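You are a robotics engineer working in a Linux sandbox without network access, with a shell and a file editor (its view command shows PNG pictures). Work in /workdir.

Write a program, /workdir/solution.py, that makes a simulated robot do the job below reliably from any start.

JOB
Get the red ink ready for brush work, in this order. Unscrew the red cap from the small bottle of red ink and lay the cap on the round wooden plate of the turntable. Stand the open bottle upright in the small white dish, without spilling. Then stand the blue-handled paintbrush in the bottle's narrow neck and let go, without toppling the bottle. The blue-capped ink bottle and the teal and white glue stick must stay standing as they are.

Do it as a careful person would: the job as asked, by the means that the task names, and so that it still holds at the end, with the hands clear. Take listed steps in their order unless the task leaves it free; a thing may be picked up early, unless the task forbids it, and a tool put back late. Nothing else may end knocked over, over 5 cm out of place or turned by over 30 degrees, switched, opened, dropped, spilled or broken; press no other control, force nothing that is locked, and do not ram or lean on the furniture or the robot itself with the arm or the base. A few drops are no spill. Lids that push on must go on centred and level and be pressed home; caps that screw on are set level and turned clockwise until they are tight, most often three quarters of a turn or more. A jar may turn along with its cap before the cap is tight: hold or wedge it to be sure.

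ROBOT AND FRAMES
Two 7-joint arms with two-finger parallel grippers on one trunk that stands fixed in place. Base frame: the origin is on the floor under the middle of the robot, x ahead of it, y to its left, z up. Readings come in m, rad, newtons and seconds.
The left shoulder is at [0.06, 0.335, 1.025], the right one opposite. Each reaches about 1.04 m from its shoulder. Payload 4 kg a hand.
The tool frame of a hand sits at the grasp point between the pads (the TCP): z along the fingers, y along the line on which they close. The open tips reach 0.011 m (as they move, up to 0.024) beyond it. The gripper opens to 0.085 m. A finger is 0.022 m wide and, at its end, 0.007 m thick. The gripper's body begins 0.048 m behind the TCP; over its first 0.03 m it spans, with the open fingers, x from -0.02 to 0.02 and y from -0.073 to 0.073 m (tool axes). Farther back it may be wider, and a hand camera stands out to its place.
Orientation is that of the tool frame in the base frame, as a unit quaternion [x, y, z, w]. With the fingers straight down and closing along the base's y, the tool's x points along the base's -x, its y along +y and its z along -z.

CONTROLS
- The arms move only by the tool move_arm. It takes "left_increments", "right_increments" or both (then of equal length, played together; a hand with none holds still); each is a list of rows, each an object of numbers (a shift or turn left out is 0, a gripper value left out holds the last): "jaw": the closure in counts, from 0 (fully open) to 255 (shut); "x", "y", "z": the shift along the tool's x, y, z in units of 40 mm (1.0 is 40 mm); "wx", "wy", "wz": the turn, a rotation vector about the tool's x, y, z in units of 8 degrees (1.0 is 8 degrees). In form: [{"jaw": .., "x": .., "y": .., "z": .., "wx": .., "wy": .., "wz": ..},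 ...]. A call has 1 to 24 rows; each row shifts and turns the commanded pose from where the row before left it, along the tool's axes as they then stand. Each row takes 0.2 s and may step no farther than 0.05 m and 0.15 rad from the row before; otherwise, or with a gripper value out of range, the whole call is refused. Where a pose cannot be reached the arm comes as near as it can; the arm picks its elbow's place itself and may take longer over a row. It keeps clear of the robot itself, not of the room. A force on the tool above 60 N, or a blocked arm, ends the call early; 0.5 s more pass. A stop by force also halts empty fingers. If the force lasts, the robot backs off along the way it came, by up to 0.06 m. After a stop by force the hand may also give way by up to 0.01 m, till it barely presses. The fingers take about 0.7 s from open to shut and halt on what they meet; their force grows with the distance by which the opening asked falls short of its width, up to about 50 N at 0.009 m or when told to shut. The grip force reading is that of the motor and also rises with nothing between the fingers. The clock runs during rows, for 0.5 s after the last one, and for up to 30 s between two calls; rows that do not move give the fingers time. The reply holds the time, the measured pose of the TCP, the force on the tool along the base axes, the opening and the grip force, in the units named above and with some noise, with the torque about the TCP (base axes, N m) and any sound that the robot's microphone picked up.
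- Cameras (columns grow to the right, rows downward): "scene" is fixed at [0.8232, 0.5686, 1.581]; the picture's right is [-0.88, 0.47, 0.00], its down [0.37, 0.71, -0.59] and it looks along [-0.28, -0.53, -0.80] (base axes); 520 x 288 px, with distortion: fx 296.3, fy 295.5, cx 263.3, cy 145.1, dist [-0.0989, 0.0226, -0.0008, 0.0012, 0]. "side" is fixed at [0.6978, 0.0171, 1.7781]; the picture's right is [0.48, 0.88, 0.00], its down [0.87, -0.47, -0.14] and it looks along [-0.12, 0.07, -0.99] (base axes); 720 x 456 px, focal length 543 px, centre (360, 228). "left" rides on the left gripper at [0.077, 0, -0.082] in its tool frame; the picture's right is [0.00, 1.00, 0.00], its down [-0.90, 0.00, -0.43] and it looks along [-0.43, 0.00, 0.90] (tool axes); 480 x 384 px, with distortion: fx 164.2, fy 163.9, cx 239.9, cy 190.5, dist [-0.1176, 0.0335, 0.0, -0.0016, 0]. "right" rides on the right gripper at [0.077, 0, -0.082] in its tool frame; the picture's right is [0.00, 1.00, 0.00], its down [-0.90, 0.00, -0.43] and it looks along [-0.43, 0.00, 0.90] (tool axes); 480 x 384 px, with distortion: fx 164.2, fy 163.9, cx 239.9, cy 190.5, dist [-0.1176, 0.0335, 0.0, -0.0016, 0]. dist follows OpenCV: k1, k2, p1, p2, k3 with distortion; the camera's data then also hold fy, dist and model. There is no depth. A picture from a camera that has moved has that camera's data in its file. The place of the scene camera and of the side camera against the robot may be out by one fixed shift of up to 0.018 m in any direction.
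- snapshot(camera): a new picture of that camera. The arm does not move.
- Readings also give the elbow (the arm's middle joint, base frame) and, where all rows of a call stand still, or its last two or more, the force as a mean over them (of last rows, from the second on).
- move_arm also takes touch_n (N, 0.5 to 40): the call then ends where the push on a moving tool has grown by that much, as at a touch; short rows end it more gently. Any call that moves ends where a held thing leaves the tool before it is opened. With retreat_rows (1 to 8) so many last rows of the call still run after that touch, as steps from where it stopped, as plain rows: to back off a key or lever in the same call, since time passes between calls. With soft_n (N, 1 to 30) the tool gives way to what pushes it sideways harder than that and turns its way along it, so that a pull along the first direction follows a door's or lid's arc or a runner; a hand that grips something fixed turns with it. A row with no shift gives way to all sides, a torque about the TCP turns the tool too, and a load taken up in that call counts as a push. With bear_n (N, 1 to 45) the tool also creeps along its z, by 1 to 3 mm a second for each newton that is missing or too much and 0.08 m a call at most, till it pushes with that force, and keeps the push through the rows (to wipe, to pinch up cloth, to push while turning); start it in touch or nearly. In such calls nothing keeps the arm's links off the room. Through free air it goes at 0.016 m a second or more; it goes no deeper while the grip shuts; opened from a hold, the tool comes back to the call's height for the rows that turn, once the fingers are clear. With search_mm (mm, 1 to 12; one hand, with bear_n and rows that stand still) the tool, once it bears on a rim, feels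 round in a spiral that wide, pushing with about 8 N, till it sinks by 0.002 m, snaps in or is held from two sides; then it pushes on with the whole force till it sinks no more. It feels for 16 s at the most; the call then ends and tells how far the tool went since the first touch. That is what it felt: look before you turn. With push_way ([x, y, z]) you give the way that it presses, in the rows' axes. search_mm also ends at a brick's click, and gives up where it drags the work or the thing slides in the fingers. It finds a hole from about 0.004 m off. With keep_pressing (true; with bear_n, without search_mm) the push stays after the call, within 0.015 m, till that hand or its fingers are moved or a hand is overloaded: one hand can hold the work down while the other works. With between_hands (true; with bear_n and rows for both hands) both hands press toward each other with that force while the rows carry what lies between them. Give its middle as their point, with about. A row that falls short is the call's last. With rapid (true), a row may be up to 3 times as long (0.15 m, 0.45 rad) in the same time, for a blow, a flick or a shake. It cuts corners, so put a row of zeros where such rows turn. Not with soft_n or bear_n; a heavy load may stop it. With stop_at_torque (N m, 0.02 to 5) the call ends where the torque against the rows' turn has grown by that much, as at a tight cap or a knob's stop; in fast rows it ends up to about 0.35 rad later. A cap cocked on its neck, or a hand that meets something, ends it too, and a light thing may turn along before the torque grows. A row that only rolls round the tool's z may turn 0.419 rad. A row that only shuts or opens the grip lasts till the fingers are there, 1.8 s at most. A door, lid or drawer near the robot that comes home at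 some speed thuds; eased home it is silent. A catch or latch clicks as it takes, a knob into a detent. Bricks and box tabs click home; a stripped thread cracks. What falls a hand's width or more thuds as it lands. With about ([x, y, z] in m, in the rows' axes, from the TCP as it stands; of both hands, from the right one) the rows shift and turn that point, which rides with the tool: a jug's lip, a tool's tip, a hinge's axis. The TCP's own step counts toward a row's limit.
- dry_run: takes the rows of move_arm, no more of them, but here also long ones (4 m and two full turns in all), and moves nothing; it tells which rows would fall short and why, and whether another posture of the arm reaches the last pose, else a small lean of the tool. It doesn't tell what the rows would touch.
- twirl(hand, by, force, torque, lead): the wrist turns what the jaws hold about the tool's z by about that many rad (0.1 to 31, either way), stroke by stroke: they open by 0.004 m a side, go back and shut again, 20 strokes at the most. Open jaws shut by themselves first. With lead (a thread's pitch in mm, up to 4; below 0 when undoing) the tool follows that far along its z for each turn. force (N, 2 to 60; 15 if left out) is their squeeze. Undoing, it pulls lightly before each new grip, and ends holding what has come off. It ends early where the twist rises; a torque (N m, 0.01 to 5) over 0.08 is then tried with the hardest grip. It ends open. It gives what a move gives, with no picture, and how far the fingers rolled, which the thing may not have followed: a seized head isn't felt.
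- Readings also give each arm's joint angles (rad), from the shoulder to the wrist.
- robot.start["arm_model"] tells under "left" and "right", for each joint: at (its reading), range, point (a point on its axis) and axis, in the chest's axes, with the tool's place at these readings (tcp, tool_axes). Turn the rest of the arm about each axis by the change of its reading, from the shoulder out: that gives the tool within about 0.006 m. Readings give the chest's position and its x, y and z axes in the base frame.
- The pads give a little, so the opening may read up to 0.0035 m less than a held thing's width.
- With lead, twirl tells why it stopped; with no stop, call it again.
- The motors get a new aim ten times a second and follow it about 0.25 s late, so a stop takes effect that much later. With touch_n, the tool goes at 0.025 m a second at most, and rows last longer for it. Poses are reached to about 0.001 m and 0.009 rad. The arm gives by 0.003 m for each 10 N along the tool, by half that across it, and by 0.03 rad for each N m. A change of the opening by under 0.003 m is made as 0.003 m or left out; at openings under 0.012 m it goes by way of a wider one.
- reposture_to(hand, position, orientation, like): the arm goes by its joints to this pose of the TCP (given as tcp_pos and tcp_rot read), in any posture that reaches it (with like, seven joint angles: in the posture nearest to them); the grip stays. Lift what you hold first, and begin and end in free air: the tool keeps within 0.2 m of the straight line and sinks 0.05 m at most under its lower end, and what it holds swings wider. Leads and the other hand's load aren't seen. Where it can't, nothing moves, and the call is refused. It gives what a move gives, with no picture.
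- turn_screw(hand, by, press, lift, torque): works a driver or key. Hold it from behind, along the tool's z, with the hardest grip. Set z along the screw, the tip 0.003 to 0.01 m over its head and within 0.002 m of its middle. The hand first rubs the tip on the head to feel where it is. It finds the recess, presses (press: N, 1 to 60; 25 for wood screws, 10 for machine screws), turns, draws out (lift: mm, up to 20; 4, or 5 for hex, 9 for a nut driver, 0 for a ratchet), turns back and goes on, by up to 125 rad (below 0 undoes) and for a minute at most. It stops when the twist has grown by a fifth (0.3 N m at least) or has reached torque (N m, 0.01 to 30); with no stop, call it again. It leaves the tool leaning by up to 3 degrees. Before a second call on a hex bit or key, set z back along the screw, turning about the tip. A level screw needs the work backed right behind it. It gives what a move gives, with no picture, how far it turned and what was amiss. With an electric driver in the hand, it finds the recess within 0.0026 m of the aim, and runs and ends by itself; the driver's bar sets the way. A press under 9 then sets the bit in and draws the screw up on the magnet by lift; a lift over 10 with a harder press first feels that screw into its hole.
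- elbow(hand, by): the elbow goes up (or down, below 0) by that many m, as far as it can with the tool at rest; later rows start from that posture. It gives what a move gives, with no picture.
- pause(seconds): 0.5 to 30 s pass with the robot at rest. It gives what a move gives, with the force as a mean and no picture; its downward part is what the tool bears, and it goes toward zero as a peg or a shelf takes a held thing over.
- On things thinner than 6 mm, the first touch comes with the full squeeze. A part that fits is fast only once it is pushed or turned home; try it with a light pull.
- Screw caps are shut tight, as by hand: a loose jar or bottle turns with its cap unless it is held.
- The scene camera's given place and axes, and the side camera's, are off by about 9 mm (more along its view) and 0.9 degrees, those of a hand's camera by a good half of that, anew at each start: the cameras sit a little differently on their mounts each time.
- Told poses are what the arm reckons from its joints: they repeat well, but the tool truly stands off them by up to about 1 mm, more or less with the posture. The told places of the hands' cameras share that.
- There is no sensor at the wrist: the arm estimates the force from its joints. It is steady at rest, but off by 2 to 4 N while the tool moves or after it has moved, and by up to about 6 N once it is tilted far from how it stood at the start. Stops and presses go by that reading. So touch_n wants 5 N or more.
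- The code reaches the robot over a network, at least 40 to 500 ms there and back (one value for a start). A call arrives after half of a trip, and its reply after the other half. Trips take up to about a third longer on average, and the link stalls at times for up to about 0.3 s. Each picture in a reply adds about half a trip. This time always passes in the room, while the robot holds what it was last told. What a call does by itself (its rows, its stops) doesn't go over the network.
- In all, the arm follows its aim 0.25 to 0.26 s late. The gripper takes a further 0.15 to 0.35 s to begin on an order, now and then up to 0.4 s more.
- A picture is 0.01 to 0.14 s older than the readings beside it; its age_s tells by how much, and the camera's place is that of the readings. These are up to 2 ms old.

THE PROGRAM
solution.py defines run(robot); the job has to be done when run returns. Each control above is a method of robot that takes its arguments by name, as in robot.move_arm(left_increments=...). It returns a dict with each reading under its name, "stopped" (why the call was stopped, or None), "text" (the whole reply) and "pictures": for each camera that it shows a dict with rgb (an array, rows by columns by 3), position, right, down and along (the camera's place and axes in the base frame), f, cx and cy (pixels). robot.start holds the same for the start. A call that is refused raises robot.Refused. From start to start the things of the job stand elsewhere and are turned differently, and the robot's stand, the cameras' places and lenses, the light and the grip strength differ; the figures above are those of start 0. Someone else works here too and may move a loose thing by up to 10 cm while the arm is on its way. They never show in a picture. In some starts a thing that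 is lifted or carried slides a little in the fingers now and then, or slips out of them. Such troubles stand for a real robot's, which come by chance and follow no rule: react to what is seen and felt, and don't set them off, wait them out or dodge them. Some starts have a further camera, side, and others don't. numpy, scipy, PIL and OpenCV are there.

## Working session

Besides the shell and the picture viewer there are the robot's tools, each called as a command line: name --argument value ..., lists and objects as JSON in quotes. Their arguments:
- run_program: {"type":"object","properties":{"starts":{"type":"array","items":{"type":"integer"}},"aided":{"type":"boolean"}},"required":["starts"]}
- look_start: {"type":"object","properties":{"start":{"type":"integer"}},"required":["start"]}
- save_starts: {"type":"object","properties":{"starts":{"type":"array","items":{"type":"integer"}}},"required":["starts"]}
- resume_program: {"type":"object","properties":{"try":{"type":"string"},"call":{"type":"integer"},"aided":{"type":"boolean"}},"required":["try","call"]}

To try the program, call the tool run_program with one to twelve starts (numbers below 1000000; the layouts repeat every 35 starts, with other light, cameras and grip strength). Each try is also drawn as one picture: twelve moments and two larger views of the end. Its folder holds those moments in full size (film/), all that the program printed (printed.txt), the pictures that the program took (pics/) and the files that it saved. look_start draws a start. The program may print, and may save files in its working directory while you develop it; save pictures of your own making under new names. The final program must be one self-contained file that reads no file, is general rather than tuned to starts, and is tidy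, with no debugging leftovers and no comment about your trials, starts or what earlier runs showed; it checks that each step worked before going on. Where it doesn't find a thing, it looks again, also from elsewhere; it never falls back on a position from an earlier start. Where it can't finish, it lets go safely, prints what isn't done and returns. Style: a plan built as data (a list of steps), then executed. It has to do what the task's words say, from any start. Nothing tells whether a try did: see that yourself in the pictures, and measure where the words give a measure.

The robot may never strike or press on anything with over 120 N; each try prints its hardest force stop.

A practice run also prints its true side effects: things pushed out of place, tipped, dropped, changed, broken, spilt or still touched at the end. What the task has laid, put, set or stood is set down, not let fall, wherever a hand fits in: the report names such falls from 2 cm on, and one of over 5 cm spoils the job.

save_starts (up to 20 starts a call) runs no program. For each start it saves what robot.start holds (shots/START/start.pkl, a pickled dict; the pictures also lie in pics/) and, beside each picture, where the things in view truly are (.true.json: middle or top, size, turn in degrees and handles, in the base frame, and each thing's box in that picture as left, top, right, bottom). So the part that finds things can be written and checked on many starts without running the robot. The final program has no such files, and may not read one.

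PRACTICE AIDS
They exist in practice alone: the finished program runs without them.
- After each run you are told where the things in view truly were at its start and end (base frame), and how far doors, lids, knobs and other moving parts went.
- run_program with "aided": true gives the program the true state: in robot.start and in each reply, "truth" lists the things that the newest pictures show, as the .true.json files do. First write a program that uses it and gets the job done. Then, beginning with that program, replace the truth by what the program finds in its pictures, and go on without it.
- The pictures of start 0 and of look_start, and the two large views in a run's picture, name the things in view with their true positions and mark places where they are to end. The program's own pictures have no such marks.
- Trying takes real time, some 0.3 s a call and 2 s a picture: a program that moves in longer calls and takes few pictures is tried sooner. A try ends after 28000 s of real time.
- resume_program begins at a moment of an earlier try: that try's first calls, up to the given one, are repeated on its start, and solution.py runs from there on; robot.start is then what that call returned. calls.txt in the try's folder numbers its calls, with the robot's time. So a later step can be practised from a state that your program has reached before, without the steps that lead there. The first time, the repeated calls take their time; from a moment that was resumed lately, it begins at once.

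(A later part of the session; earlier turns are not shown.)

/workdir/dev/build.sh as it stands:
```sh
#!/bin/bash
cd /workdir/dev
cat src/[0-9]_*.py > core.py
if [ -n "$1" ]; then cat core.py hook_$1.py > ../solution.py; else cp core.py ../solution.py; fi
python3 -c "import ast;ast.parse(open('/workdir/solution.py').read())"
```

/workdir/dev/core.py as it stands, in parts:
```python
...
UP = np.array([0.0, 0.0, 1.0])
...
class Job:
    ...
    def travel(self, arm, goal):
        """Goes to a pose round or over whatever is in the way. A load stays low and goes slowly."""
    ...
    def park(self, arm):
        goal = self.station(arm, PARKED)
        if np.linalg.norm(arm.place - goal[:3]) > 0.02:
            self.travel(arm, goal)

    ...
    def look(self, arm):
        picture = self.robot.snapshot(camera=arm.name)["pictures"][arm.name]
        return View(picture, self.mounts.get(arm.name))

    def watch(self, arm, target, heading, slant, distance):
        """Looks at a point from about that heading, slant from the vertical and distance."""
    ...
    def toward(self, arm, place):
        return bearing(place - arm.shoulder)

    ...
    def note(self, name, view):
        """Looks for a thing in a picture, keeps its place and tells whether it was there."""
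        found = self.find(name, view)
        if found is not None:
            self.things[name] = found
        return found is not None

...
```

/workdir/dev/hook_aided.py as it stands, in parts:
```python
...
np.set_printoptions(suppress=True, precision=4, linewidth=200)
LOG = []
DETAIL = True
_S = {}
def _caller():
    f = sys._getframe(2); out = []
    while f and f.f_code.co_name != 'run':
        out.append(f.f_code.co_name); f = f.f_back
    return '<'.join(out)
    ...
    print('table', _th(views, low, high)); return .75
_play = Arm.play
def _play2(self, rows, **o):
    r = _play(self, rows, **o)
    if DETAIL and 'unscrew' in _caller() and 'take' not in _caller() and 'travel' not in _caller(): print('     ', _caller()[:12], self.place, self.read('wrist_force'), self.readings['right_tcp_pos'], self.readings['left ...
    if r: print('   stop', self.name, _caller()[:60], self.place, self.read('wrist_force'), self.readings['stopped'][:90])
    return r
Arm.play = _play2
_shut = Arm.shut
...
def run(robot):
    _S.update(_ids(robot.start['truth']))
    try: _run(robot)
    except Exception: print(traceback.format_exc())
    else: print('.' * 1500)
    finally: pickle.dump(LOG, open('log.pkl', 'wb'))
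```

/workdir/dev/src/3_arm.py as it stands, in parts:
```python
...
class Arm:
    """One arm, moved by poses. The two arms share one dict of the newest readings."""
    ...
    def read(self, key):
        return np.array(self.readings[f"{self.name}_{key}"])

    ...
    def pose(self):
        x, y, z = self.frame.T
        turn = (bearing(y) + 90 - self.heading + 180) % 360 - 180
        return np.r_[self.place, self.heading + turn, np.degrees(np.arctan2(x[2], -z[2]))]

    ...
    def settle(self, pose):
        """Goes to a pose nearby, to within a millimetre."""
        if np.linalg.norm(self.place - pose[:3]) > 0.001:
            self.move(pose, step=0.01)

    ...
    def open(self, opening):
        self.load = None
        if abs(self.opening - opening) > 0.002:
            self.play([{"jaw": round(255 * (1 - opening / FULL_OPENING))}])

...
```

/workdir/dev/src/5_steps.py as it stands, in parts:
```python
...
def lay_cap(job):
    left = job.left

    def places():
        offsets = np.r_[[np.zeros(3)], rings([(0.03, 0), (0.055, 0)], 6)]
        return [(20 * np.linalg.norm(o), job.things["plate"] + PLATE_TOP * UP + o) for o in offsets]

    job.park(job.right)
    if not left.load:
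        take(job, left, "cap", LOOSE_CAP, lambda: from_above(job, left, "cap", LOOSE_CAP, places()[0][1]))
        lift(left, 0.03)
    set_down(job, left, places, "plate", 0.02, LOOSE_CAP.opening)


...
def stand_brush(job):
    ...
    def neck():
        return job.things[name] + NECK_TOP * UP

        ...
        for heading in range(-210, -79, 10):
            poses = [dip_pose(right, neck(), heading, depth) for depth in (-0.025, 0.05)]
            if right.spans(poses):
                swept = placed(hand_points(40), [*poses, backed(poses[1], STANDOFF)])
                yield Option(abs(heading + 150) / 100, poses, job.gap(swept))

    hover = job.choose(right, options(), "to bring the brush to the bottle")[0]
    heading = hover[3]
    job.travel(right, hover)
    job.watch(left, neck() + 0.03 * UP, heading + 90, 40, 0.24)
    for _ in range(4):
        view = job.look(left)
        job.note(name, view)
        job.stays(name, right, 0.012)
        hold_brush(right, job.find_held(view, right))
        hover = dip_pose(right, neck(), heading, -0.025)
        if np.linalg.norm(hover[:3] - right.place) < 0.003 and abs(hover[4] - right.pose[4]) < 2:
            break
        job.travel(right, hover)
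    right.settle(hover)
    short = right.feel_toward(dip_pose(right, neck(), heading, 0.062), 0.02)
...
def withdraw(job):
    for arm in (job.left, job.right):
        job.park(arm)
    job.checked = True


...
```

View /workdir/dev/s1.png

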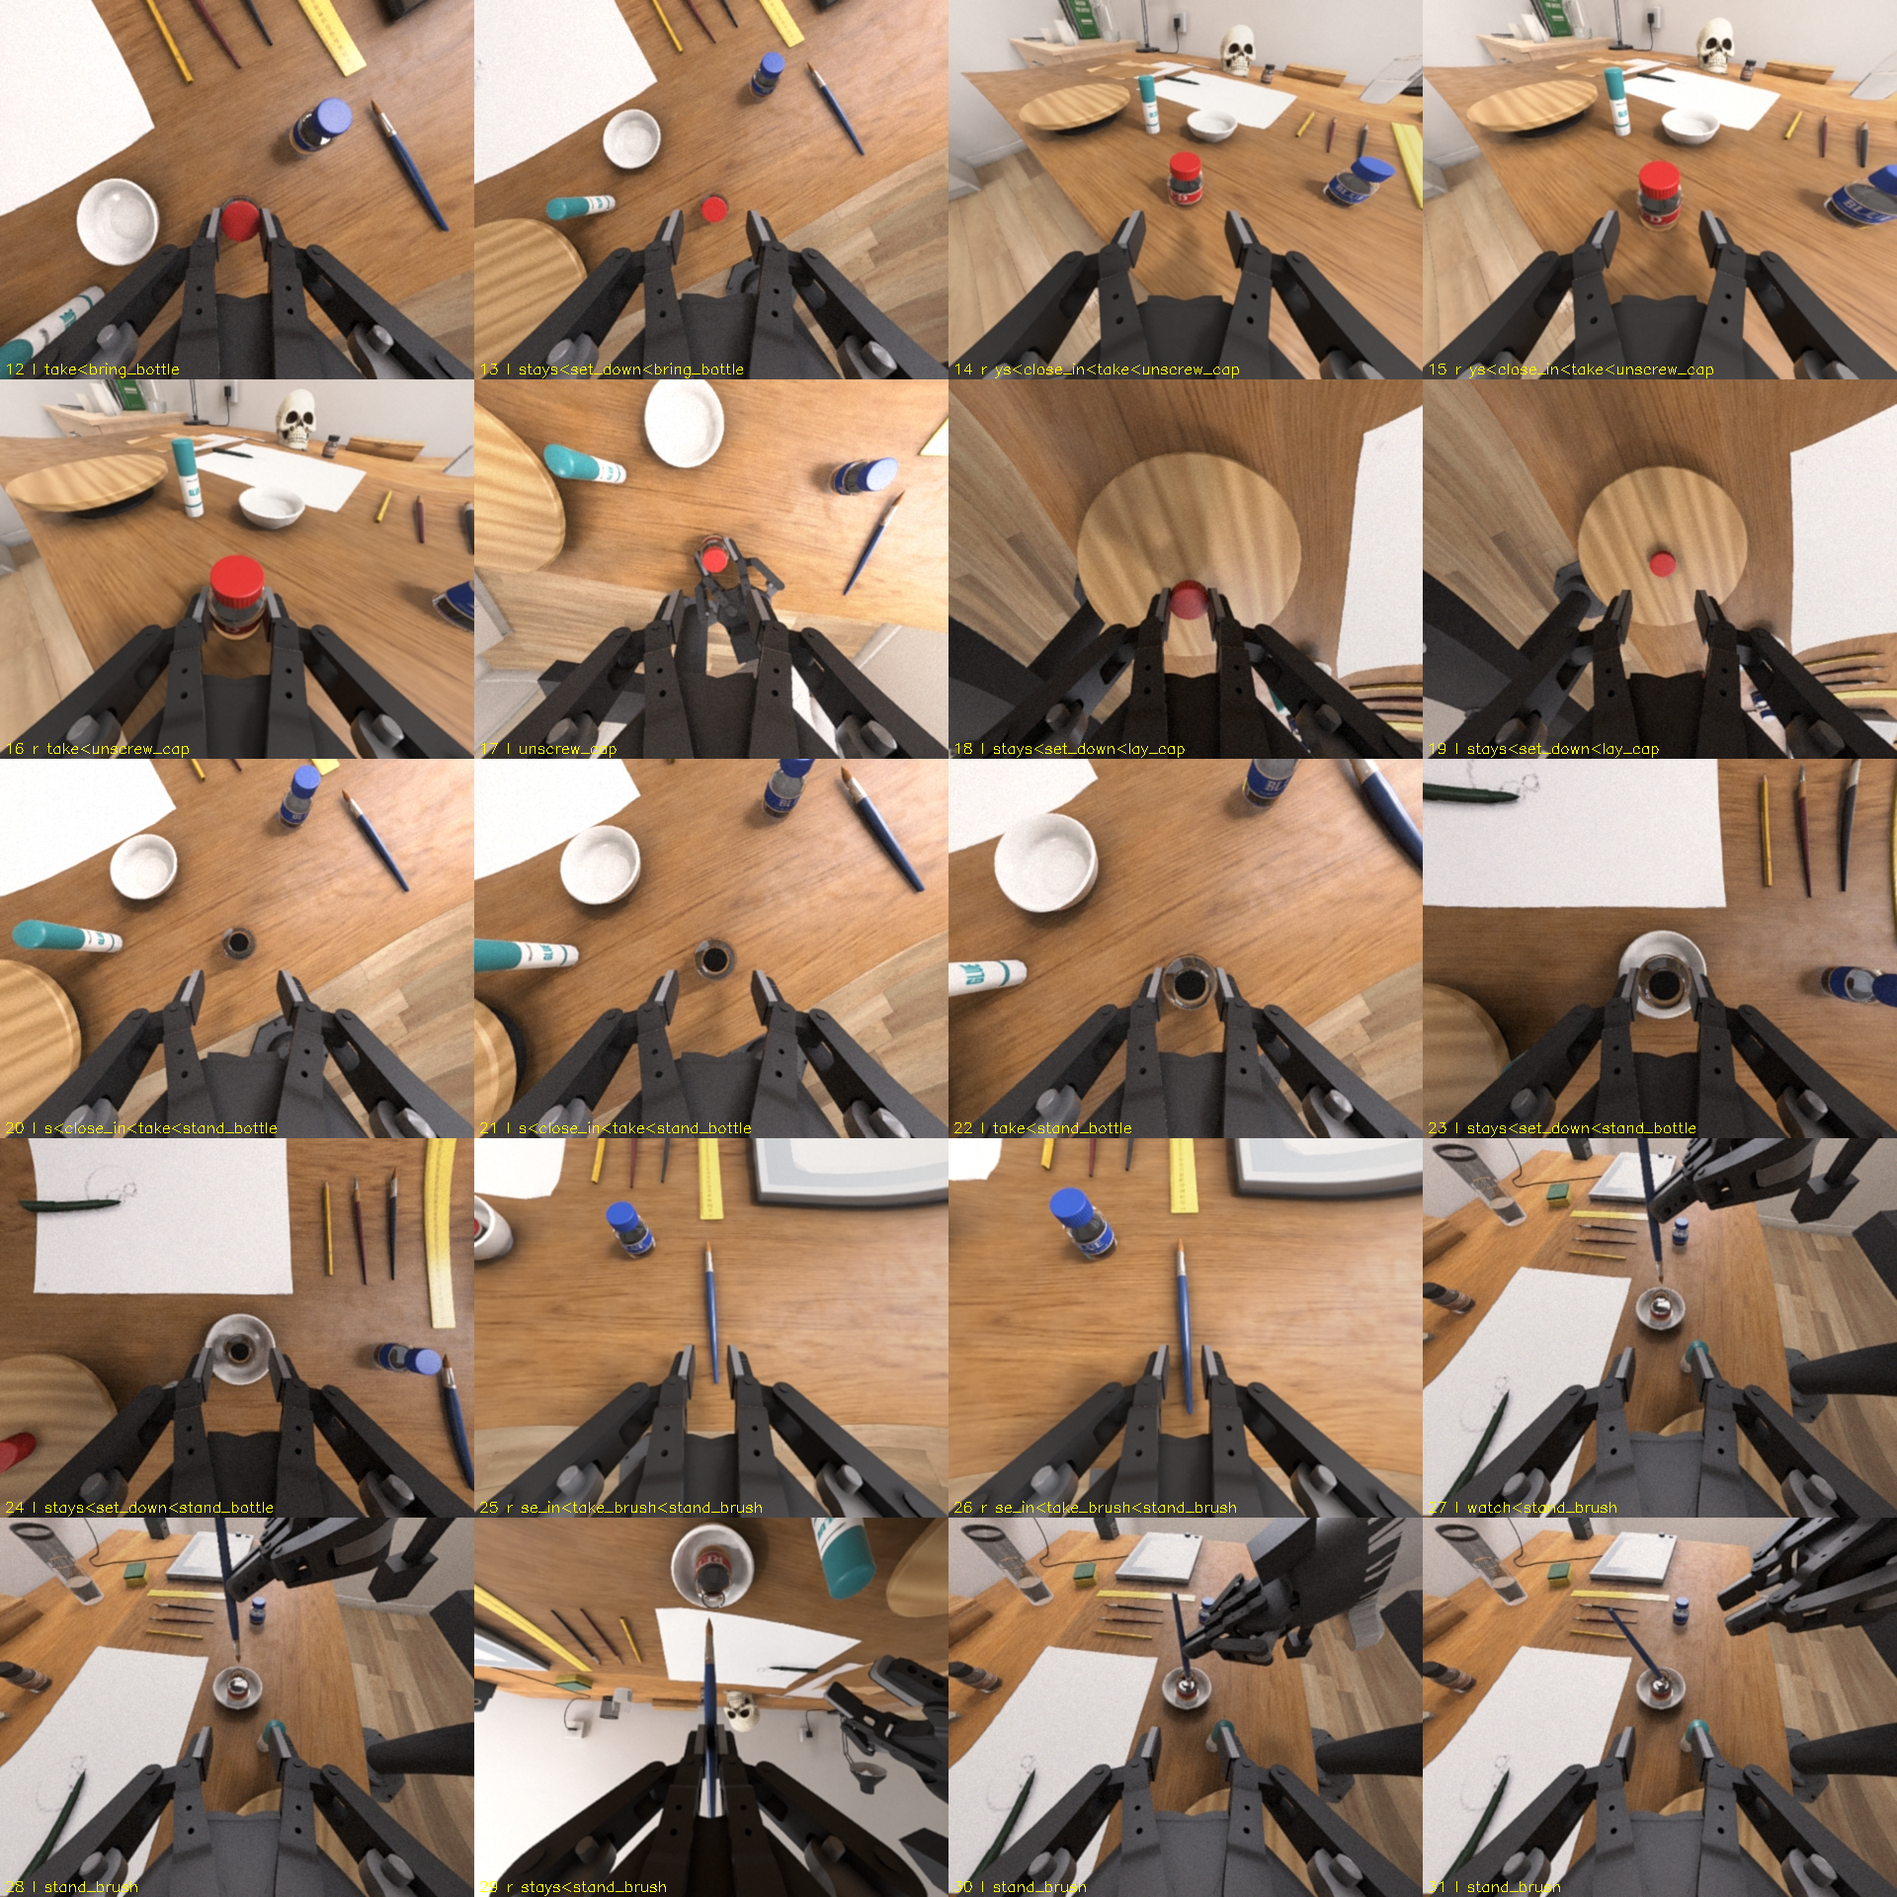

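```bash
cd /workdir/dev; python3 - <<'E'
s=open('src/5_steps.py').read()
s=s.replace('''    job.watch(left, neck() + 0.03 * UP, heading + 90, 40, 0.24)
    for _ in range(4):
        view = job.look(left)
''','''    view = job.watch(left, neck() + 0.03 * UP, heading + 90, 40, 0.24)
    for _ in range(4):
''').replace('''            break
        job.travel(right, hover)
    right.settle(hover)''','''            break
        job.travel(right, hover)
        view = job.look(left)
    right.settle(hover)''')
s=s.replace('''    for arm in (job.left, job.right):
        job.park(arm)
    job.checked = True
''','''    left = job.left
    job.park(job.right)
    for names, height in ((("open bottle", "dish", "brush"), 0.08), (("cap", "plate"), 0.0)):
        target = job.things[names[0]] + height * UP
        view = job.watch(left, target, job.toward(left, target), 35, 0.26)
        for name in names:
            job.note(name, view)
    job.park(left)
    job.checked = True
''')
open('src/5_steps.py','w').write(s)
s=open('hook_aided.py').read()
s=s.replace("LOG = []\nDETAIL = True","""LOG = []
DETAIL = False
import builtins
_DBG = []
def print(*a):
    line = ' '.join(str(x) for x in a); _DBG.append(line)
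    if not line.startswith('   ') and not line.startswith('table'): builtins.print(line)""")
s=s.replace("    else: print('.' * 1500)\n","")
s=s.replace("    finally: pickle.dump(LOG, open('log.pkl', 'wb'))","    finally: pickle.dump(LOG, open('log.pkl', 'wb')); open('debug.txt', 'w').write('\\n'.join(_DBG) + '\\n')")
s=s.replace("self.readings['stopped'][:90]","self.readings['stopped'][:200].replace('the force on the tool changed by as much as was asked', 'TOUCH').split(';')[0]")
open('hook_aided.py','w').write(s)
E
./build.sh aided
```

```text
(no output)
```

run_program --starts '[2,3,5,6,7,8,9,10,11,12,13,14]' --aided true

```text
start 2: the program ran to its end; ended at 275 s after 197 calls; force stops 0; side effects: none; picture: runs/014_start2/film.png
truly, at the start (base frame, m): ink bottle middle [0.72, -0.05, 0.778], turned -90.0 degrees; turntable top [0.65, 0.33, 0.795], turned -90.0 degrees; mixing dish middle [0.609, 0.096, 0.765], turned -23.0 degrees; ink brush middle [0.67, -0.26, 0.755], turned -90.0 degrees; ink bottle middle [0.76, -0.16, 0.778], turned -90.0 degrees; glue stick middle [0.741, 0.182, 0.798], turned -121.0 degrees; ink bottle cap middle [0.72, -0.05, 0.803], turned -90.0 degrees; ink bottle cap middle [0.76, -0.16, 0.803], turned -90.0 degrees; turntable plate middle [0.65, 0.33, 0.788], turned to -0.0 degrees (shut 0.0, open 360.0)
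truly, at the end (base frame, m): ink bottle middle [0.61, 0.096, 0.785], turned -91.0 degrees; turntable top [0.65, 0.33, 0.795], turned -91.0 degrees; mixing dish middle [0.609, 0.096, 0.765], turned -23.0 degrees; ink brush middle [0.626, 0.105, 0.849], turned -178.0 degrees; ink bottle middle [0.76, -0.16, 0.778], turned -90.0 degrees; glue stick middle [0.741, 0.182, 0.798], turned -121.0 degrees; ink bottle cap middle [0.651, 0.332, 0.801], turned -77.0 degrees; turntable plate middle [0.65, 0.33, 0.788], turned to -1.3 degrees (shut 0.0, open 360.0)
truly, parts that move: turntable plate turns from 0 (shut) to 360 (open) degrees: -0 at the start, -1.3 to -0 on the way, -1.3 at the end
The job is done.

start 3: the program ran to its end; ended at 302 s after 221 calls; force stops 0; side effects: none; picture: runs/014_start3/film.png
truly, at the start (base frame, m): ink bottle middle [0.72, -0.05, 0.778], turned -90.0 degrees; turntable top [0.65, 0.33, 0.795], turned -90.0 degrees; mixing dish middle [0.708, 0.051, 0.765], turned -104.0 degrees; ink brush middle [0.67, -0.26, 0.755], turned -90.0 degrees; ink bottle middle [0.76, -0.16, 0.778], turned -90.0 degrees; glue stick middle [0.637, 0.158, 0.798], turned 125.0 degrees; turntable plate middle [0.65, 0.33, 0.788], turned to -0.0 degrees (shut 0.0, open 360.0); model turntable middle [0.65, 0.33, 0.765], turned -90.0 degrees; ink bottle cap middle [0.72, -0.05, 0.803], turned -90.0 degrees
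truly, at the end (base frame, m): ink bottle middle [0.707, 0.051, 0.785], turned -83.0 degrees; turntable top [0.65, 0.33, 0.795], turned -90.0 degrees; mixing dish middle [0.708, 0.051, 0.765], turned -104.0 degrees; ink brush middle [0.723, 0.061, 0.849], turned -172.0 degrees; ink bottle middle [0.76, -0.16, 0.778], turned -90.0 degrees; glue stick middle [0.637, 0.158, 0.798], turned 125.0 degrees; ink bottle cap middle [0.65, 0.329, 0.801], turned -21.0 degrees; turntable plate middle [0.65, 0.33, 0.788], turned to 0.0 degrees (shut 0.0, open 360.0)
truly, parts that move: turntable plate turns from 0 (shut) to 360 (open) degrees: -0 at the start, -0 to -0 on the way, 0 at the end
The job is done.

start 5: the program ran to its end; ended at 283 s after 203 calls; force stops 0; side effects: none; picture: runs/014_start5/film.png
truly, at the start (base frame, m): ink bottle middle [0.77, -0.05, 0.778], turned -90.0 degrees; turntable top [0.7, 0.33, 0.795], turned -90.0 degrees; mixing dish middle [0.784, 0.047, 0.765], turned 98.0 degrees; ink brush middle [0.72, -0.26, 0.755], turned -90.0 degrees; ink bottle middle [0.81, -0.16, 0.778], turned -90.0 degrees; glue stick middle [0.67, 0.059, 0.798], turned 176.0 degrees
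truly, at the end (base frame, m): ink bottle middle [0.783, 0.044, 0.785], turned -83.0 degrees; turntable top [0.7, 0.33, 0.795], turned -90.0 degrees; mixing dish middle [0.784, 0.047, 0.765], turned 98.0 degrees; ink brush middle [0.798, 0.055, 0.849], turned -172.0 degrees; ink bottle middle [0.81, -0.16, 0.778], turned -90.0 degrees; glue stick middle [0.67, 0.059, 0.798], turned 176.0 degrees; ink bottle cap middle [0.7, 0.33, 0.801], turned -34.0 degrees; turntable plate middle [0.7, 0.33, 0.788], turned to -0.3 degrees (shut 0.0, open 360.0); model turntable middle [0.7, 0.33, 0.765], turned -90.0 degrees
truly, parts that move: turntable plate turns from 0 (shut) to 360 (open) degrees: -0 at the start, -0.3 to -0 on the way, -0.3 at the end
The job is done.

start 6: the program ran to its end; ended at 265 s after 198 calls; force stops 0; side effects: none; picture: runs/014_start6/film.png
truly, at the start (base frame, m): ink bottle middle [0.72, -0.05, 0.778], turned -90.0 degrees; turntable top [0.65, 0.33, 0.795], turned -90.0 degrees; mixing dish middle [0.707, 0.051, 0.765], turned -109.0 degrees; ink brush middle [0.67, -0.26, 0.755], turned -90.0 degrees; ink bottle middle [0.76, -0.16, 0.778], turned -90.0 degrees; glue stick middle [0.587, 0.193, 0.798], turned 127.0 degrees; ink bottle cap middle [0.76, -0.16, 0.803], turned -90.0 degrees; ink bottle cap middle [0.72, -0.05, 0.803], turned -90.0 degrees; turntable plate middle [0.65, 0.33, 0.788], turned to -0.0 degrees (shut 0.0, open 360.0)
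truly, at the end (base frame, m): ink bottle middle [0.707, 0.05, 0.785], turned -94.0 degrees; turntable top [0.65, 0.33, 0.795], turned -90.0 degrees; mixing dish middle [0.707, 0.051, 0.765], turned -109.0 degrees; ink brush middle [0.723, 0.06, 0.849], turned -178.0 degrees; ink bottle middle [0.76, -0.16, 0.778], turned -90.0 degrees; glue stick middle [0.587, 0.193, 0.798], turned 127.0 degrees; ink bottle cap middle [0.651, 0.33, 0.801], turned -91.0 degrees; turntable plate middle [0.65, 0.33, 0.788], turned to -0.1 degrees (shut 0.0, open 360.0)
truly, parts that move: turntable plate turns from 0 (shut) to 360 (open) degrees: -0 at the start, -0.1 to -0 on the way, -0.1 at the end
The job is done.

start 7: the program ran to its end; ended at 270 s after 208 calls; force stops 0; side effects: none; picture: runs/014_start7/film.png
truly, at the start (base frame, m): ink bottle middle [0.72, 0.0, 0.778], turned -90.0 degrees; turntable top [0.65, 0.38, 0.795], turned -90.0 degrees; mixing dish middle [0.768, 0.209, 0.765], turned 161.0 degrees; ink brush middle [0.67, -0.21, 0.755], turned -90.0 degrees; ink bottle middle [0.76, -0.11, 0.778], turned -90.0 degrees; glue stick middle [0.65, 0.1, 0.798], turned -107.0 degrees; ink bottle cap middle [0.72, 0.0, 0.803], turned -90.0 degrees; turntable plate middle [0.65, 0.38, 0.788], turned to -0.0 degrees (shut 0.0, open 360.0); ink bottle cap middle [0.76, -0.11, 0.803], turned -90.0 degrees
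truly, at the end (base frame, m): ink bottle middle [0.768, 0.207, 0.785], turned -113.0 degrees; turntable top [0.65, 0.38, 0.795], turned -90.0 degrees; mixing dish middle [0.768, 0.209, 0.765], turned 161.0 degrees; ink brush middle [0.783, 0.217, 0.849], turned -175.0 degrees; ink bottle middle [0.76, -0.11, 0.778], turned -90.0 degrees; glue stick middle [0.65, 0.1, 0.798], turned -107.0 degrees; ink bottle cap middle [0.65, 0.38, 0.801], turned -47.0 degrees; turntable plate middle [0.65, 0.38, 0.788], turned to 0.0 degrees (shut 0.0, open 360.0)
truly, parts that move: turntable plate turns from 0 (shut) to 360 (open) degrees: -0 at the start, -0 to -0 on the way, 0 at the end
The job is done.

start 8: the program ran to its end; ended at 272 s after 203 calls; force stops 0; side effects: none; picture: runs/014_start8/film.png
truly, at the start (base frame, m): ink bottle middle [0.72, -0.1, 0.778], turned -90.0 degrees; turntable top [0.65, 0.28, 0.795], turned -90.0 degrees; mixing dish middle [0.656, 0.061, 0.765], turned -58.0 degrees; ink brush middle [0.67, -0.31, 0.755], turned -90.0 degrees; ink bottle middle [0.76, -0.21, 0.778], turned -90.0 degrees; glue stick middle [0.758, 0.078, 0.798], turned -97.0 degrees; ink bottle cap middle [0.72, -0.1, 0.803], turned -90.0 degrees; ink bottle cap middle [0.76, -0.21, 0.803], turned -90.0 degrees; turntable plate middle [0.65, 0.28, 0.788], turned to -0.0 degrees (shut 0.0, open 360.0); model turntable middle [0.65, 0.28, 0.765], turned -90.0 degrees
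truly, at the end (base frame, m): ink bottle middle [0.656, 0.061, 0.785], turned -90.0 degrees; turntable top [0.65, 0.28, 0.795], turned -91.0 degrees; mixing dish middle [0.656, 0.061, 0.765], turned -58.0 degrees; ink brush middle [0.672, 0.071, 0.849], turned -176.0 degrees; ink bottle middle [0.76, -0.21, 0.778], turned -90.0 degrees; glue stick middle [0.758, 0.078, 0.798], turned -97.0 degrees; ink bottle cap middle [0.651, 0.28, 0.801], turned -46.0 degrees; turntable plate middle [0.65, 0.28, 0.788], turned to -0.6 degrees (shut 0.0, open 360.0); ink bottle cap middle [0.76, -0.21, 0.803], turned -90.0 degrees
truly, parts that move: turntable plate turns from 0 (shut) to 360 (open) degrees: -0 at the start, -0.6 to -0 on the way, -0.6 at the end
The job is done.

start 9: the program ran to its end; ended at 292 s after 214 calls; force stops 0; side effects: none; picture: runs/014_start9/film.png
truly, at the start (base frame, m): ink bottle middle [0.72, -0.05, 0.778], turned -90.0 degrees; turntable top [0.65, 0.33, 0.795], turned -90.0 degrees; mixing dish middle [0.754, 0.132, 0.765], turned -138.0 degrees; ink brush middle [0.67, -0.26, 0.755], turned -90.0 degrees; ink bottle middle [0.76, -0.16, 0.778], turned -90.0 degrees; glue stick middle [0.772, 0.259, 0.798], turned 136.0 degrees; turntable plate middle [0.65, 0.33, 0.788], turned to -0.0 degrees (shut 0.0, open 360.0); model turntable middle [0.65, 0.33, 0.765], turned -90.0 degrees; ink bottle cap middle [0.72, -0.05, 0.803], turned -90.0 degrees; ink bottle cap middle [0.76, -0.16, 0.803], turned -90.0 degrees
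truly, at the end (base frame, m): ink bottle middle [0.754, 0.132, 0.785], turned -85.0 degrees; turntable top [0.65, 0.33, 0.795], turned -90.0 degrees; mixing dish middle [0.754, 0.132, 0.765], turned -138.0 degrees; ink brush middle [0.769, 0.142, 0.849], turned -173.0 degrees; ink bottle middle [0.76, -0.16, 0.778], turned -90.0 degrees; glue stick middle [0.772, 0.259, 0.798], turned 136.0 degrees; ink bottle cap middle [0.65, 0.329, 0.801], turned -26.0 degrees; turntable plate middle [0.65, 0.33, 0.788], turned to -0.0 degrees (shut 0.0, open 360.0)
truly, parts that move: turntable plate turns from 0 (shut) to 360 (open) degrees: -0 at the start, -0 to -0 on the way, -0 at the end
While trying to stand the brush in the bottle's neck: the brush slipped out of the right hand.
The job is done.

start 10: the program ran to its end; ended at 677 s after 391 calls; force stops 0; side effects: ink red is still touched; picture: runs/014_start10/film.png
truly, at the start (base frame, m): ink bottle middle [0.72, 0.0, 0.778], turned -90.0 degrees; turntable top [0.65, 0.38, 0.795], turned -90.0 degrees; mixing dish middle [0.634, -0.003, 0.765], turned 6.0 degrees; ink brush middle [0.67, -0.21, 0.755], turned -90.0 degrees; ink bottle middle [0.76, -0.11, 0.778], turned -90.0 degrees; glue stick middle [0.656, 0.152, 0.798], turned 51.0 degrees; turntable plate middle [0.65, 0.38, 0.788], turned to -0.0 degrees (shut 0.0, open 360.0); model turntable middle [0.65, 0.38, 0.765], turned -90.0 degrees; ink bottle cap middle [0.72, 0.0, 0.803], turned -90.0 degrees
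truly, at the end (base frame, m): ink bottle middle [0.583, -0.085, 0.78], turned -67.0 degrees; turntable top [0.65, 0.38, 0.795], turned -90.0 degrees; mixing dish middle [0.634, -0.003, 0.765], turned 6.0 degrees; ink brush middle [0.67, -0.21, 0.755], turned -90.0 degrees; ink bottle middle [0.76, -0.11, 0.778], turned -90.0 degrees; glue stick middle [0.656, 0.152, 0.798], turned 51.0 degrees; ink bottle cap middle [0.583, -0.085, 0.807], turned 114.0 degrees; ink bottle cap middle [0.76, -0.11, 0.803], turned -90.0 degrees; graphite pencil middle [0.966, -0.023, 0.754], turned -2.0 degrees; dip pen middle [0.965, -0.077, 0.754], turned 95.0 degrees; ruler middle [0.96, -0.205, 0.751], turned 2.0 degrees; ink brush middle [0.975, -0.134, 0.754], turned -95.0 degrees
truly, parts that move: turntable plate turns from 0 (shut) to 360 (open) degrees: -0 at the start, -0 to -0 on the way, -0 at the end
While trying to unscrew the red cap: the cap does not come off.
While trying to unscrew the red cap: the cap does not come off.
While trying to unscrew the red cap: the left hand did not get where it was sent.
While trying to unscrew the red cap: the left hand did not get where it was sent.
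Not done: unscrew the red cap; lay the cap on the turntable's plate; stand the open bottle in the dish; stand the brush in the bottle's neck; draw the hands back and check the work.

start 11: the program ran to its end; ended at 275 s after 199 calls; force stops 0; side effects: none; picture: runs/014_start11/film.png
truly, at the start (base frame, m): ink bottle middle [0.67, -0.05, 0.778], turned -90.0 degrees; turntable top [0.6, 0.33, 0.795], turned -90.0 degrees; mixing dish middle [0.601, 0.036, 0.765], turned 80.0 degrees; ink brush middle [0.62, -0.26, 0.755], turned -90.0 degrees; ink bottle middle [0.71, -0.16, 0.778], turned -90.0 degrees; glue stick middle [0.502, 0.14, 0.798], turned -94.0 degrees; ink bottle cap middle [0.71, -0.16, 0.803], turned -90.0 degrees; turntable plate middle [0.6, 0.33, 0.788], turned to -0.0 degrees (shut 0.0, open 360.0); ink bottle cap middle [0.67, -0.05, 0.803], turned -90.0 degrees; model turntable middle [0.6, 0.33, 0.765], turned -90.0 degrees
truly, at the end (base frame, m): ink bottle middle [0.601, 0.036, 0.785], turned -92.0 degrees; turntable top [0.6, 0.33, 0.795], turned -90.0 degrees; mixing dish middle [0.601, 0.036, 0.765], turned 80.0 degrees; ink brush middle [0.617, 0.046, 0.849], turned -175.0 degrees; ink bottle middle [0.71, -0.16, 0.778], turned -90.0 degrees; glue stick middle [0.502, 0.14, 0.798], turned -94.0 degrees; ink bottle cap middle [0.6, 0.33, 0.801], turned -105.0 degrees; turntable plate middle [0.6, 0.33, 0.788], turned to 0.0 degrees (shut 0.0, open 360.0); ink bottle cap middle [0.71, -0.16, 0.803], turned -90.0 degrees
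truly, parts that move: turntable plate turns from 0 (shut) to 360 (open) degrees: -0 at the start, -0 to -0 on the way, 0 at the end
The job is done.

start 12: the program ran to its end; ended at 388 s after 226 calls; force stops 0; side effects: none; picture: runs/014_start12/film.png
truly, at the start (base frame, m): ink bottle middle [0.72, -0.05, 0.778], turned -90.0 degrees; turntable top [0.65, 0.33, 0.795], turned -90.0 degrees; mixing dish middle [0.609, 0.052, 0.765], turned -130.0 degrees; ink brush middle [0.67, -0.26, 0.755], turned -90.0 degrees; ink bottle middle [0.76, -0.16, 0.778], turned -90.0 degrees; glue stick middle [0.687, 0.18, 0.798], turned -132.0 degrees; ink bottle cap middle [0.76, -0.16, 0.803], turned -90.0 degrees; ink bottle cap middle [0.72, -0.05, 0.803], turned -90.0 degrees; turntable plate middle [0.65, 0.33, 0.788], turned to -0.0 degrees (shut 0.0, open 360.0); model turntable middle [0.65, 0.33, 0.765], turned -90.0 degrees
truly, at the end (base frame, m): ink bottle middle [0.609, 0.052, 0.785], turned -98.0 degrees; turntable top [0.65, 0.33, 0.795], turned -90.0 degrees; mixing dish middle [0.609, 0.052, 0.765], turned -130.0 degrees; ink brush middle [0.625, 0.063, 0.849], turned -166.0 degrees; ink bottle middle [0.76, -0.16, 0.778], turned -90.0 degrees; glue stick middle [0.687, 0.18, 0.798], turned -132.0 degrees; ink bottle cap middle [0.65, 0.33, 0.801], turned -46.0 degrees; turntable plate middle [0.65, 0.33, 0.788], turned to 0.1 degrees (shut 0.0, open 360.0)
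truly, parts that move: turntable plate turns from 0 (shut) to 360 (open) degrees: -0 at the start, -0 to 0.1 on the way, 0.1 at the end
While trying to stand the open bottle in the dish: the open bottle slipped out of the left hand.
The job is done.

start 13: the program ran to its end; ended at 271 s after 248 calls; force stops 0; side effects: none; picture: runs/014_start13/film.png
truly, at the start (base frame, m): ink bottle middle [0.67, 0.0, 0.778], turned -90.0 degrees; turntable top [0.6, 0.38, 0.795], turned -90.0 degrees; mixing dish middle [0.533, 0.056, 0.765], turned 56.0 degrees; ink brush middle [0.62, -0.21, 0.755], turned -90.0 degrees; ink bottle middle [0.71, -0.11, 0.778], turned -90.0 degrees; glue stick middle [0.734, 0.396, 0.798], turned -161.0 degrees; ink bottle cap middle [0.67, 0.0, 0.803], turned -90.0 degrees; turntable plate middle [0.6, 0.38, 0.788], turned to -0.0 degrees (shut 0.0, open 360.0); ink bottle cap middle [0.71, -0.11, 0.803], turned -90.0 degrees
truly, at the end (base frame, m): ink bottle middle [0.532, 0.057, 0.785], turned -91.0 degrees; turntable top [0.6, 0.38, 0.795], turned -90.0 degrees; mixing dish middle [0.533, 0.056, 0.765], turned 56.0 degrees; ink brush middle [0.548, 0.067, 0.849], turned -173.0 degrees; ink bottle middle [0.71, -0.11, 0.778], turned -90.0 degrees; glue stick middle [0.734, 0.396, 0.798], turned -161.0 degrees; ink bottle cap middle [0.6, 0.382, 0.801], turned -85.0 degrees; turntable plate middle [0.6, 0.38, 0.788], turned to -0.2 degrees (shut 0.0, open 360.0)
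truly, parts that move: turntable plate turns from 0 (shut) to 360 (open) degrees: -0 at the start, -0.2 to -0 on the way, -0.2 at the end
The job is done.

start 14: the program ran to its end; ended at 260 s after 196 calls; force stops 0; side effects: none; picture: runs/014_start14/film.png
truly, at the start (base frame, m): ink bottle middle [0.72, -0.1, 0.778], turned -90.0 degrees; turntable top [0.65, 0.28, 0.795], turned -90.0 degrees; mixing dish middle [0.595, 0.018, 0.765], turned 44.0 degrees; ink brush middle [0.67, -0.31, 0.755], turned -90.0 degrees; ink bottle middle [0.76, -0.21, 0.778], turned -90.0 degrees; glue stick middle [0.775, 0.191, 0.798], turned 164.0 degrees; turntable plate middle [0.65, 0.28, 0.788], turned to -0.0 degrees (shut 0.0, open 360.0); model turntable middle [0.65, 0.28, 0.765], turned -90.0 degrees; ink bottle cap middle [0.76, -0.21, 0.803], turned -90.0 degrees; ink bottle cap middle [0.72, -0.1, 0.803], turned -90.0 degrees
truly, at the end (base frame, m): ink bottle middle [0.595, 0.018, 0.785], turned -98.0 degrees; turntable top [0.65, 0.28, 0.795], turned -90.0 degrees; mixing dish middle [0.595, 0.018, 0.765], turned 44.0 degrees; ink brush middle [0.61, 0.029, 0.849], turned -170.0 degrees; ink bottle middle [0.76, -0.21, 0.778], turned -90.0 degrees; glue stick middle [0.775, 0.191, 0.798], turned 164.0 degrees; ink bottle cap middle [0.65, 0.281, 0.801], turned -108.0 degrees; turntable plate middle [0.65, 0.28, 0.788], turned to 0.0 degrees (shut 0.0, open 360.0); ink bottle cap middle [0.76, -0.21, 0.803], turned -90.0 degrees
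truly, parts that move: turntable plate turns from 0 (shut) to 360 (open) degrees: -0 at the start, -0 to -0 on the way, 0 at the end
The job is done.
```

```bash
cd /workdir; cut -c1-170 runs/014_start10/debug.txt | sed -n '1,14p;26,36p;50,70p'; echo; cut -c1-200 runs/014_start9/debug.txt | tail -16; echo;  cut -c1-200 runs/014_start12/debug.txt | grep -A12 'T .* cap .*0.801'; for i in 2 3 5 6 7 8 9 11 12 13 14; do echo -n "$i:$(grep -c 'shut left 0.03' runs/014_start$i/debug.txt) "; done
```

```text
table 0.7700000000000001
   shut left 0.0316 [  0.7132   0.0036   0.8192 -27.2554  24.8493] [-0.7 -0.5  0.5] 62.4
   stop left move<feel_toward<set_down<bring_bottle [ 0.5798 -0.0741  0.8187] [-0.9  0.6  1.1] stopped in row 8 (left hand): TOUCH
   T 13 stays<set_down<bring_bottle red [0.588, -0.078, 0.778] -91.0 0
   T 13 stays<set_down<bring_bottle cap [0.588, -0.078, 0.803] -91.0 0
   shut right 0.0403 [ 0.5841 -0.0871  0.7757 59.8137 66.237 ] [-1.3 -1.8 -2.3] 96.4
   shut left 0.0313 [ 0.5897 -0.0782  0.8214 29.7966  0.0884] [-2.4  1.8  3. ] 108.7
   shut left 0.0316 [ 0.5906 -0.0782  0.8212 30.1276  0.4127] [-2.8  0.9  0.7] 119.6
   shut left 0.0313 [ 0.5909 -0.0788  0.8216 29.5452  0.0463] [-2.9  2.1  2.9] 130.3
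   shut left 0.0313 [ 0.5916 -0.079   0.823  30.0174  0.073 ] [-3.8  2.3  0.8] 141.3
   shut left 0.0313 [ 0.5917 -0.0803  0.8229 29.6552  0.1856] [-5.3  3.9  2.5] 152.8
   shut left 0.0313 [ 0.5909 -0.0804  0.8231 30.1289 -0.0467] [-4.6  4.7  1.4] 164.1
   shut left 0.0316 [ 0.5918 -0.0795  0.8242 29.9083 -0.2586] [-5.1  3.7  1.6] 175.1
   shut left 0.0313 [ 0.5914 -0.0791  0.8239 29.9062  0.2435] [-2.6  2.3  4.1] 185.8
   shut left 0.0313 [ 0.5919 -0.0811  0.8238 30.4883  0.2313] [-5.5  4.1  2.4] 321.7
While trying to unscrew the red cap: the cap does not come off.
   T 18 unscrew_cap cap [0.587, -0.077, 0.805] -152.0 0
   shut left 0.0313 [ 0.5894 -0.0773  0.8209 30.4901  0.    ] [-1.4  1.8  2.8] 341.8
   shut left 0.0316 [ 0.591  -0.0776  0.821  30.2691  0.2512] [-2.2  2.8  1.5] 352.9
   shut left 0.0316 [ 0.5907 -0.0794  0.8218 29.545   0.1047] [-3.   2.4  0.4] 363.9
   shut left 0.0313 [ 0.5908 -0.0794  0.8223 30.3791  0.1311] [-4.3  1.8  1.3] 375.0
   shut left 0.0316 [ 0.5896 -0.0862  0.8228 30.0177 -0.0136] [-8.2  6.9  2. ] 386.6
   shut left 0.0313 [ 0.59   -0.0809  0.8226 30.6006  0.0803] [-3.5  3.2  2.2] 397.5
   shut left 0.0316 [ 0.5909 -0.0797  0.824  30.267   0.4635] [-3.7  1.6  1.3] 408.4
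   shut left 0.0313 [ 0.5917 -0.0793  0.8233 30.1275  0.2128] [-2.   2.6  1.6] 419.5
   T 19 unscrew_cap red [0.587, -0.079, 0.78] -86.0 2
   T 19 unscrew_cap cap [0.586, -0.08, 0.807] -72.0 2
   shut left 0.0313 [ 0.589  -0.0783  0.8197 29.9072 -0.0591] [-1.1 -0.1  1.5] 575.6
   shut left 0.0316 [ 0.5897 -0.0787  0.8214 29.9038 -0.8267] [-0.7  0.3  0.9] 586.2
   shut left 0.0316 [ 0.591  -0.0783  0.8197 29.5454  0.1108] [-2.3  1.8  0.7] 597.4
   shut left 0.0307 [ 0.5949 -0.0814  0.8231 32.74    0.1875] [-3.7  2.4  0.9] 608.9
   shut left 0.0293 [ 0.5991 -0.0817  0.8228 30.5931  0.7526] [-4.2  3.5  1.8] 620.5
While trying to unscrew the red cap: the left hand did not get where it was sent.
   T 20 unscrew_cap red [0.583, -0.085, 0.78] -67.0 2
   T 20 unscrew_cap cap [0.583, -0.085, 0.807] 30.0 2
   shut left 0.0313 [ 0.5899 -0.079   0.8205 30.269  -0.1406] [ 0.8 -1.6  1.4] 641.7
   shut left 0.0304 [ 0.5944 -0.0792  0.8208 29.432  -0.7177] [-0.5  0.4  1. ] 653.2
   shut left 0.0287 [ 0.598  -0.0801  0.8218 29.905   0.6052] [-1.6  1.7  1.4] 664.9
While trying to unscrew the red cap: the left hand did not get where it was sent.
Not done: unscrew the red cap; lay the cap on the turntable's plate; stand the open bottle in the dish; stand the brush in the bottle's neck; draw the hands back and chec

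   stop left move<feel_toward<set_down<stand_bottle [0.7479 0.1346 0.7935] [-0.7  0.1  0.4] stopped in row 15 (left hand): TOUCH
   T 24 stays<set_down<stand_bottle red [0.754, 0.132, 0.785] -85.0 0
   stop right move<feel_toward<take_brush<stand_brush [ 0.6389 -0.2594  0.7756] [0.4 0.7 1.3] stopped in row 8 (right hand): TOUCH
   shut right 0.0085 [ 0.6391 -0.2591  0.7768  0.0065 34.8038] [1.  1.3 0.6] 233.1
   stop right move<lift<take_brush<stand_brush [ 0.6388 -0.2602  0.8068] [-1.   2.  -0.6] stopped in row 4 (right hand): the held thing left the tool
While trying to stand the brush in the bottle's neck: the brush slipped out of the right hand.
   T 27 stays<close_in<take_brush<stand_brush brush [0.667, -0.259, 0.755] -93.0 91
   stop right move<feel_toward<take_brush<stand_brush [ 0.636  -0.2569  0.7757] [1.7 1.9 1.1] stopped in row 7 (right hand): TOUCH
   shut right 0.0085 [ 0.6363 -0.257   0.7766 -2.9726 34.9107] [1.9 1.9 1. ] 247.7
   T 29 watch<stand_brush brush [0.762, 0.136, 0.933] -173.0 6
   held brush off [ 0.0012 -0.0014 -0.001 ] 6
   stop right move<feel_toward<stand_brush [0.7395 0.1252 0.8879] [1.1 0.3 1.2] stopped in row 6 (right hand): TOUCH
   T 31 stand_brush brush [0.757, 0.135, 0.856] -173.0 5
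   held brush off [-0.0006  0.0009  0.001 ] 5
   T 32 stand_brush brush [0.769, 0.142, 0.849] -173.0 22
The job is done.

   T 19 stays<set_down<lay_cap cap [0.65, 0.33, 0.801] -46.0 0
   shut left 0.0408 [  0.6301  -0.0525   0.7871 -33.8649  19.8284] [0.7 0.2 1.2] 261.1
   stop left move<travel<set_down<stand_bottle [ 0.6194 -0.008   0.8281] [ 1.7 -1.4 -0.1] stopped in row 6 (left hand): the held thing left the tool
While trying to stand the open bottle in the dish: the open bottle slipped out of the left hand.
   T 23 stays<close_in<take<stand_bottle red [0.632, -0.04, 0.778] -93.0 0
   shut left 0.0399 [  0.6288  -0.0355   0.7876 -43.0936  20.2263] [1.8 0.  2.6] 292.0
   T 28 stays<set_down<stand_bottle red [0.609, 0.052, 0.819] -98.0 0
   stop left move<feel_toward<set_down<stand_bottle [0.6063 0.0557 0.7944] [ 0.5 -0.1  1.2] stopped in row 14 (left hand): TOUCH
   T 29 stays<set_down<stand_bottle red [0.609, 0.052, 0.785] -98.0 0
   stop right move<feel_toward<take_brush<stand_brush [ 0.6395 -0.261   0.776 ] [-0.7  0.6  2. ] stopped in row 7 (right hand): TOUCH
   shut right 0.0083 [ 0.6392 -0.2603  0.7771 -0.2532 35.1663] [ 0.3  0.4 -0.3] 332.2
   T 32 watch<stand_brush brush [0.615, 0.057, 0.932] -173.0 6
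   held brush off [-0.0006  0.0001 -0.0005] 6
2:7 3:9 5:8 6:7 7:8 8:8 9:8 11:7 12:9 13:6 14:7 
```

View /workdir/runs/014_start10/film.png

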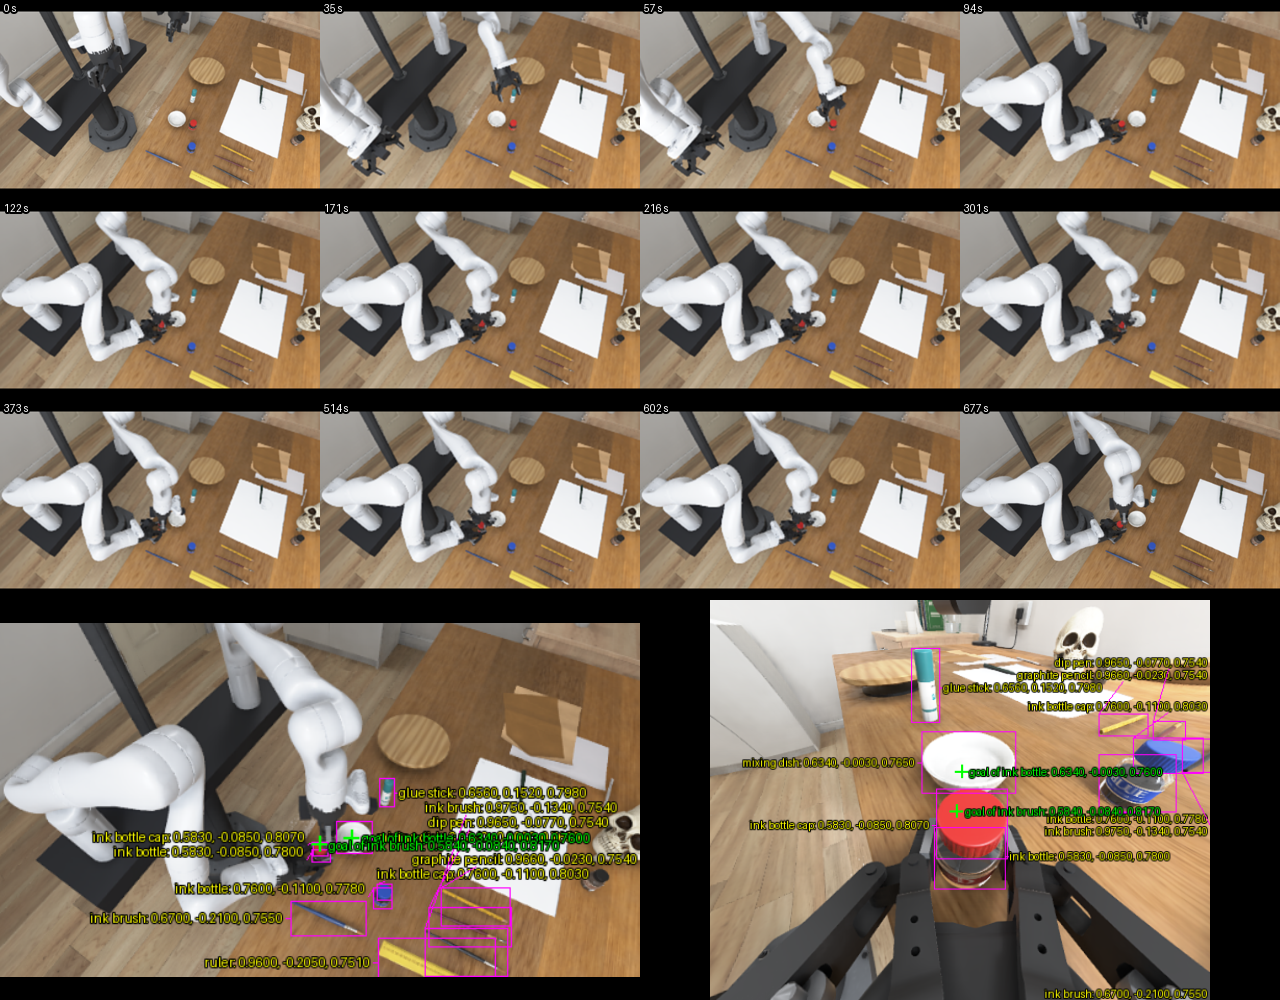

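```bash
cd /workdir/dev; python3 - <<'E'
s=open('hook_aided.py').read()
s=s.replace("DETAIL = False","DETAIL = True")
s=s.replace("self.readings['left_ft_torque'][2])\n","self.readings['right_wrist_force'], self.readings['left_ft_torque'], np.round(self.pose[3:],1), self.read('joint angles')); _S['n'] = _S.get('n', 0) + 1\n    if DETAIL and _S.get('n', 0) > 52: raise SystemError('enough')\n")
s=s.replace("_play = Arm.play","_play = Arm.play\n_nudge = Arm.nudge\ndef _nudge2(self, rise, turn=0):\n    _nudge(self, rise, turn)\n    if rise > .003:\n        r = self.robot.snapshot(camera='right'); print('   ', [(t['centre'], t['yaw']) for t in r['truth'] if 'bottle' in t['name'] and t['centre'][0] < .65])\nArm.nudge = _nudge2")
open('hook_tmp.py','w').write(s)
E
./build.sh tmp
```

```text
(no output)
```

run_program --starts '[10]' --aided true

```text
start 10: the program ran to its end; ended at 289 s after 201 calls; force stops 0; side effects: none; picture: runs/015_start10/film.png
truly, at the start (base frame, m): ink bottle middle [0.72, 0.0, 0.778], turned -90.0 degrees; turntable top [0.65, 0.38, 0.795], turned -90.0 degrees; mixing dish middle [0.634, -0.003, 0.765], turned 6.0 degrees; ink brush middle [0.67, -0.21, 0.755], turned -90.0 degrees; ink bottle middle [0.76, -0.11, 0.778], turned -90.0 degrees; glue stick middle [0.656, 0.152, 0.798], turned 51.0 degrees; turntable plate middle [0.65, 0.38, 0.788], turned to -0.0 degrees (shut 0.0, open 360.0); model turntable middle [0.65, 0.38, 0.765], turned -90.0 degrees; ink bottle cap middle [0.72, 0.0, 0.803], turned -90.0 degrees
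truly, at the end (base frame, m): ink bottle middle [0.671, 0.038, 0.785], turned -89.0 degrees; turntable top [0.65, 0.38, 0.795], turned -90.0 degrees; mixing dish middle [0.67, 0.038, 0.765], turned 6.0 degrees; ink brush middle [0.688, 0.046, 0.849], turned -177.0 degrees; ink bottle middle [0.76, -0.11, 0.778], turned -90.0 degrees; glue stick middle [0.656, 0.152, 0.798], turned 51.0 degrees; ink bottle cap middle [0.65, 0.379, 0.801], turned -107.0 degrees; turntable plate middle [0.65, 0.38, 0.788], turned to -0.1 degrees (shut 0.0, open 360.0)
truly, parts that move: turntable plate turns from 0 (shut) to 360 (open) degrees: -0 at the start, -0.1 to -0 on the way, -0.1 at the end
The job is done.
```

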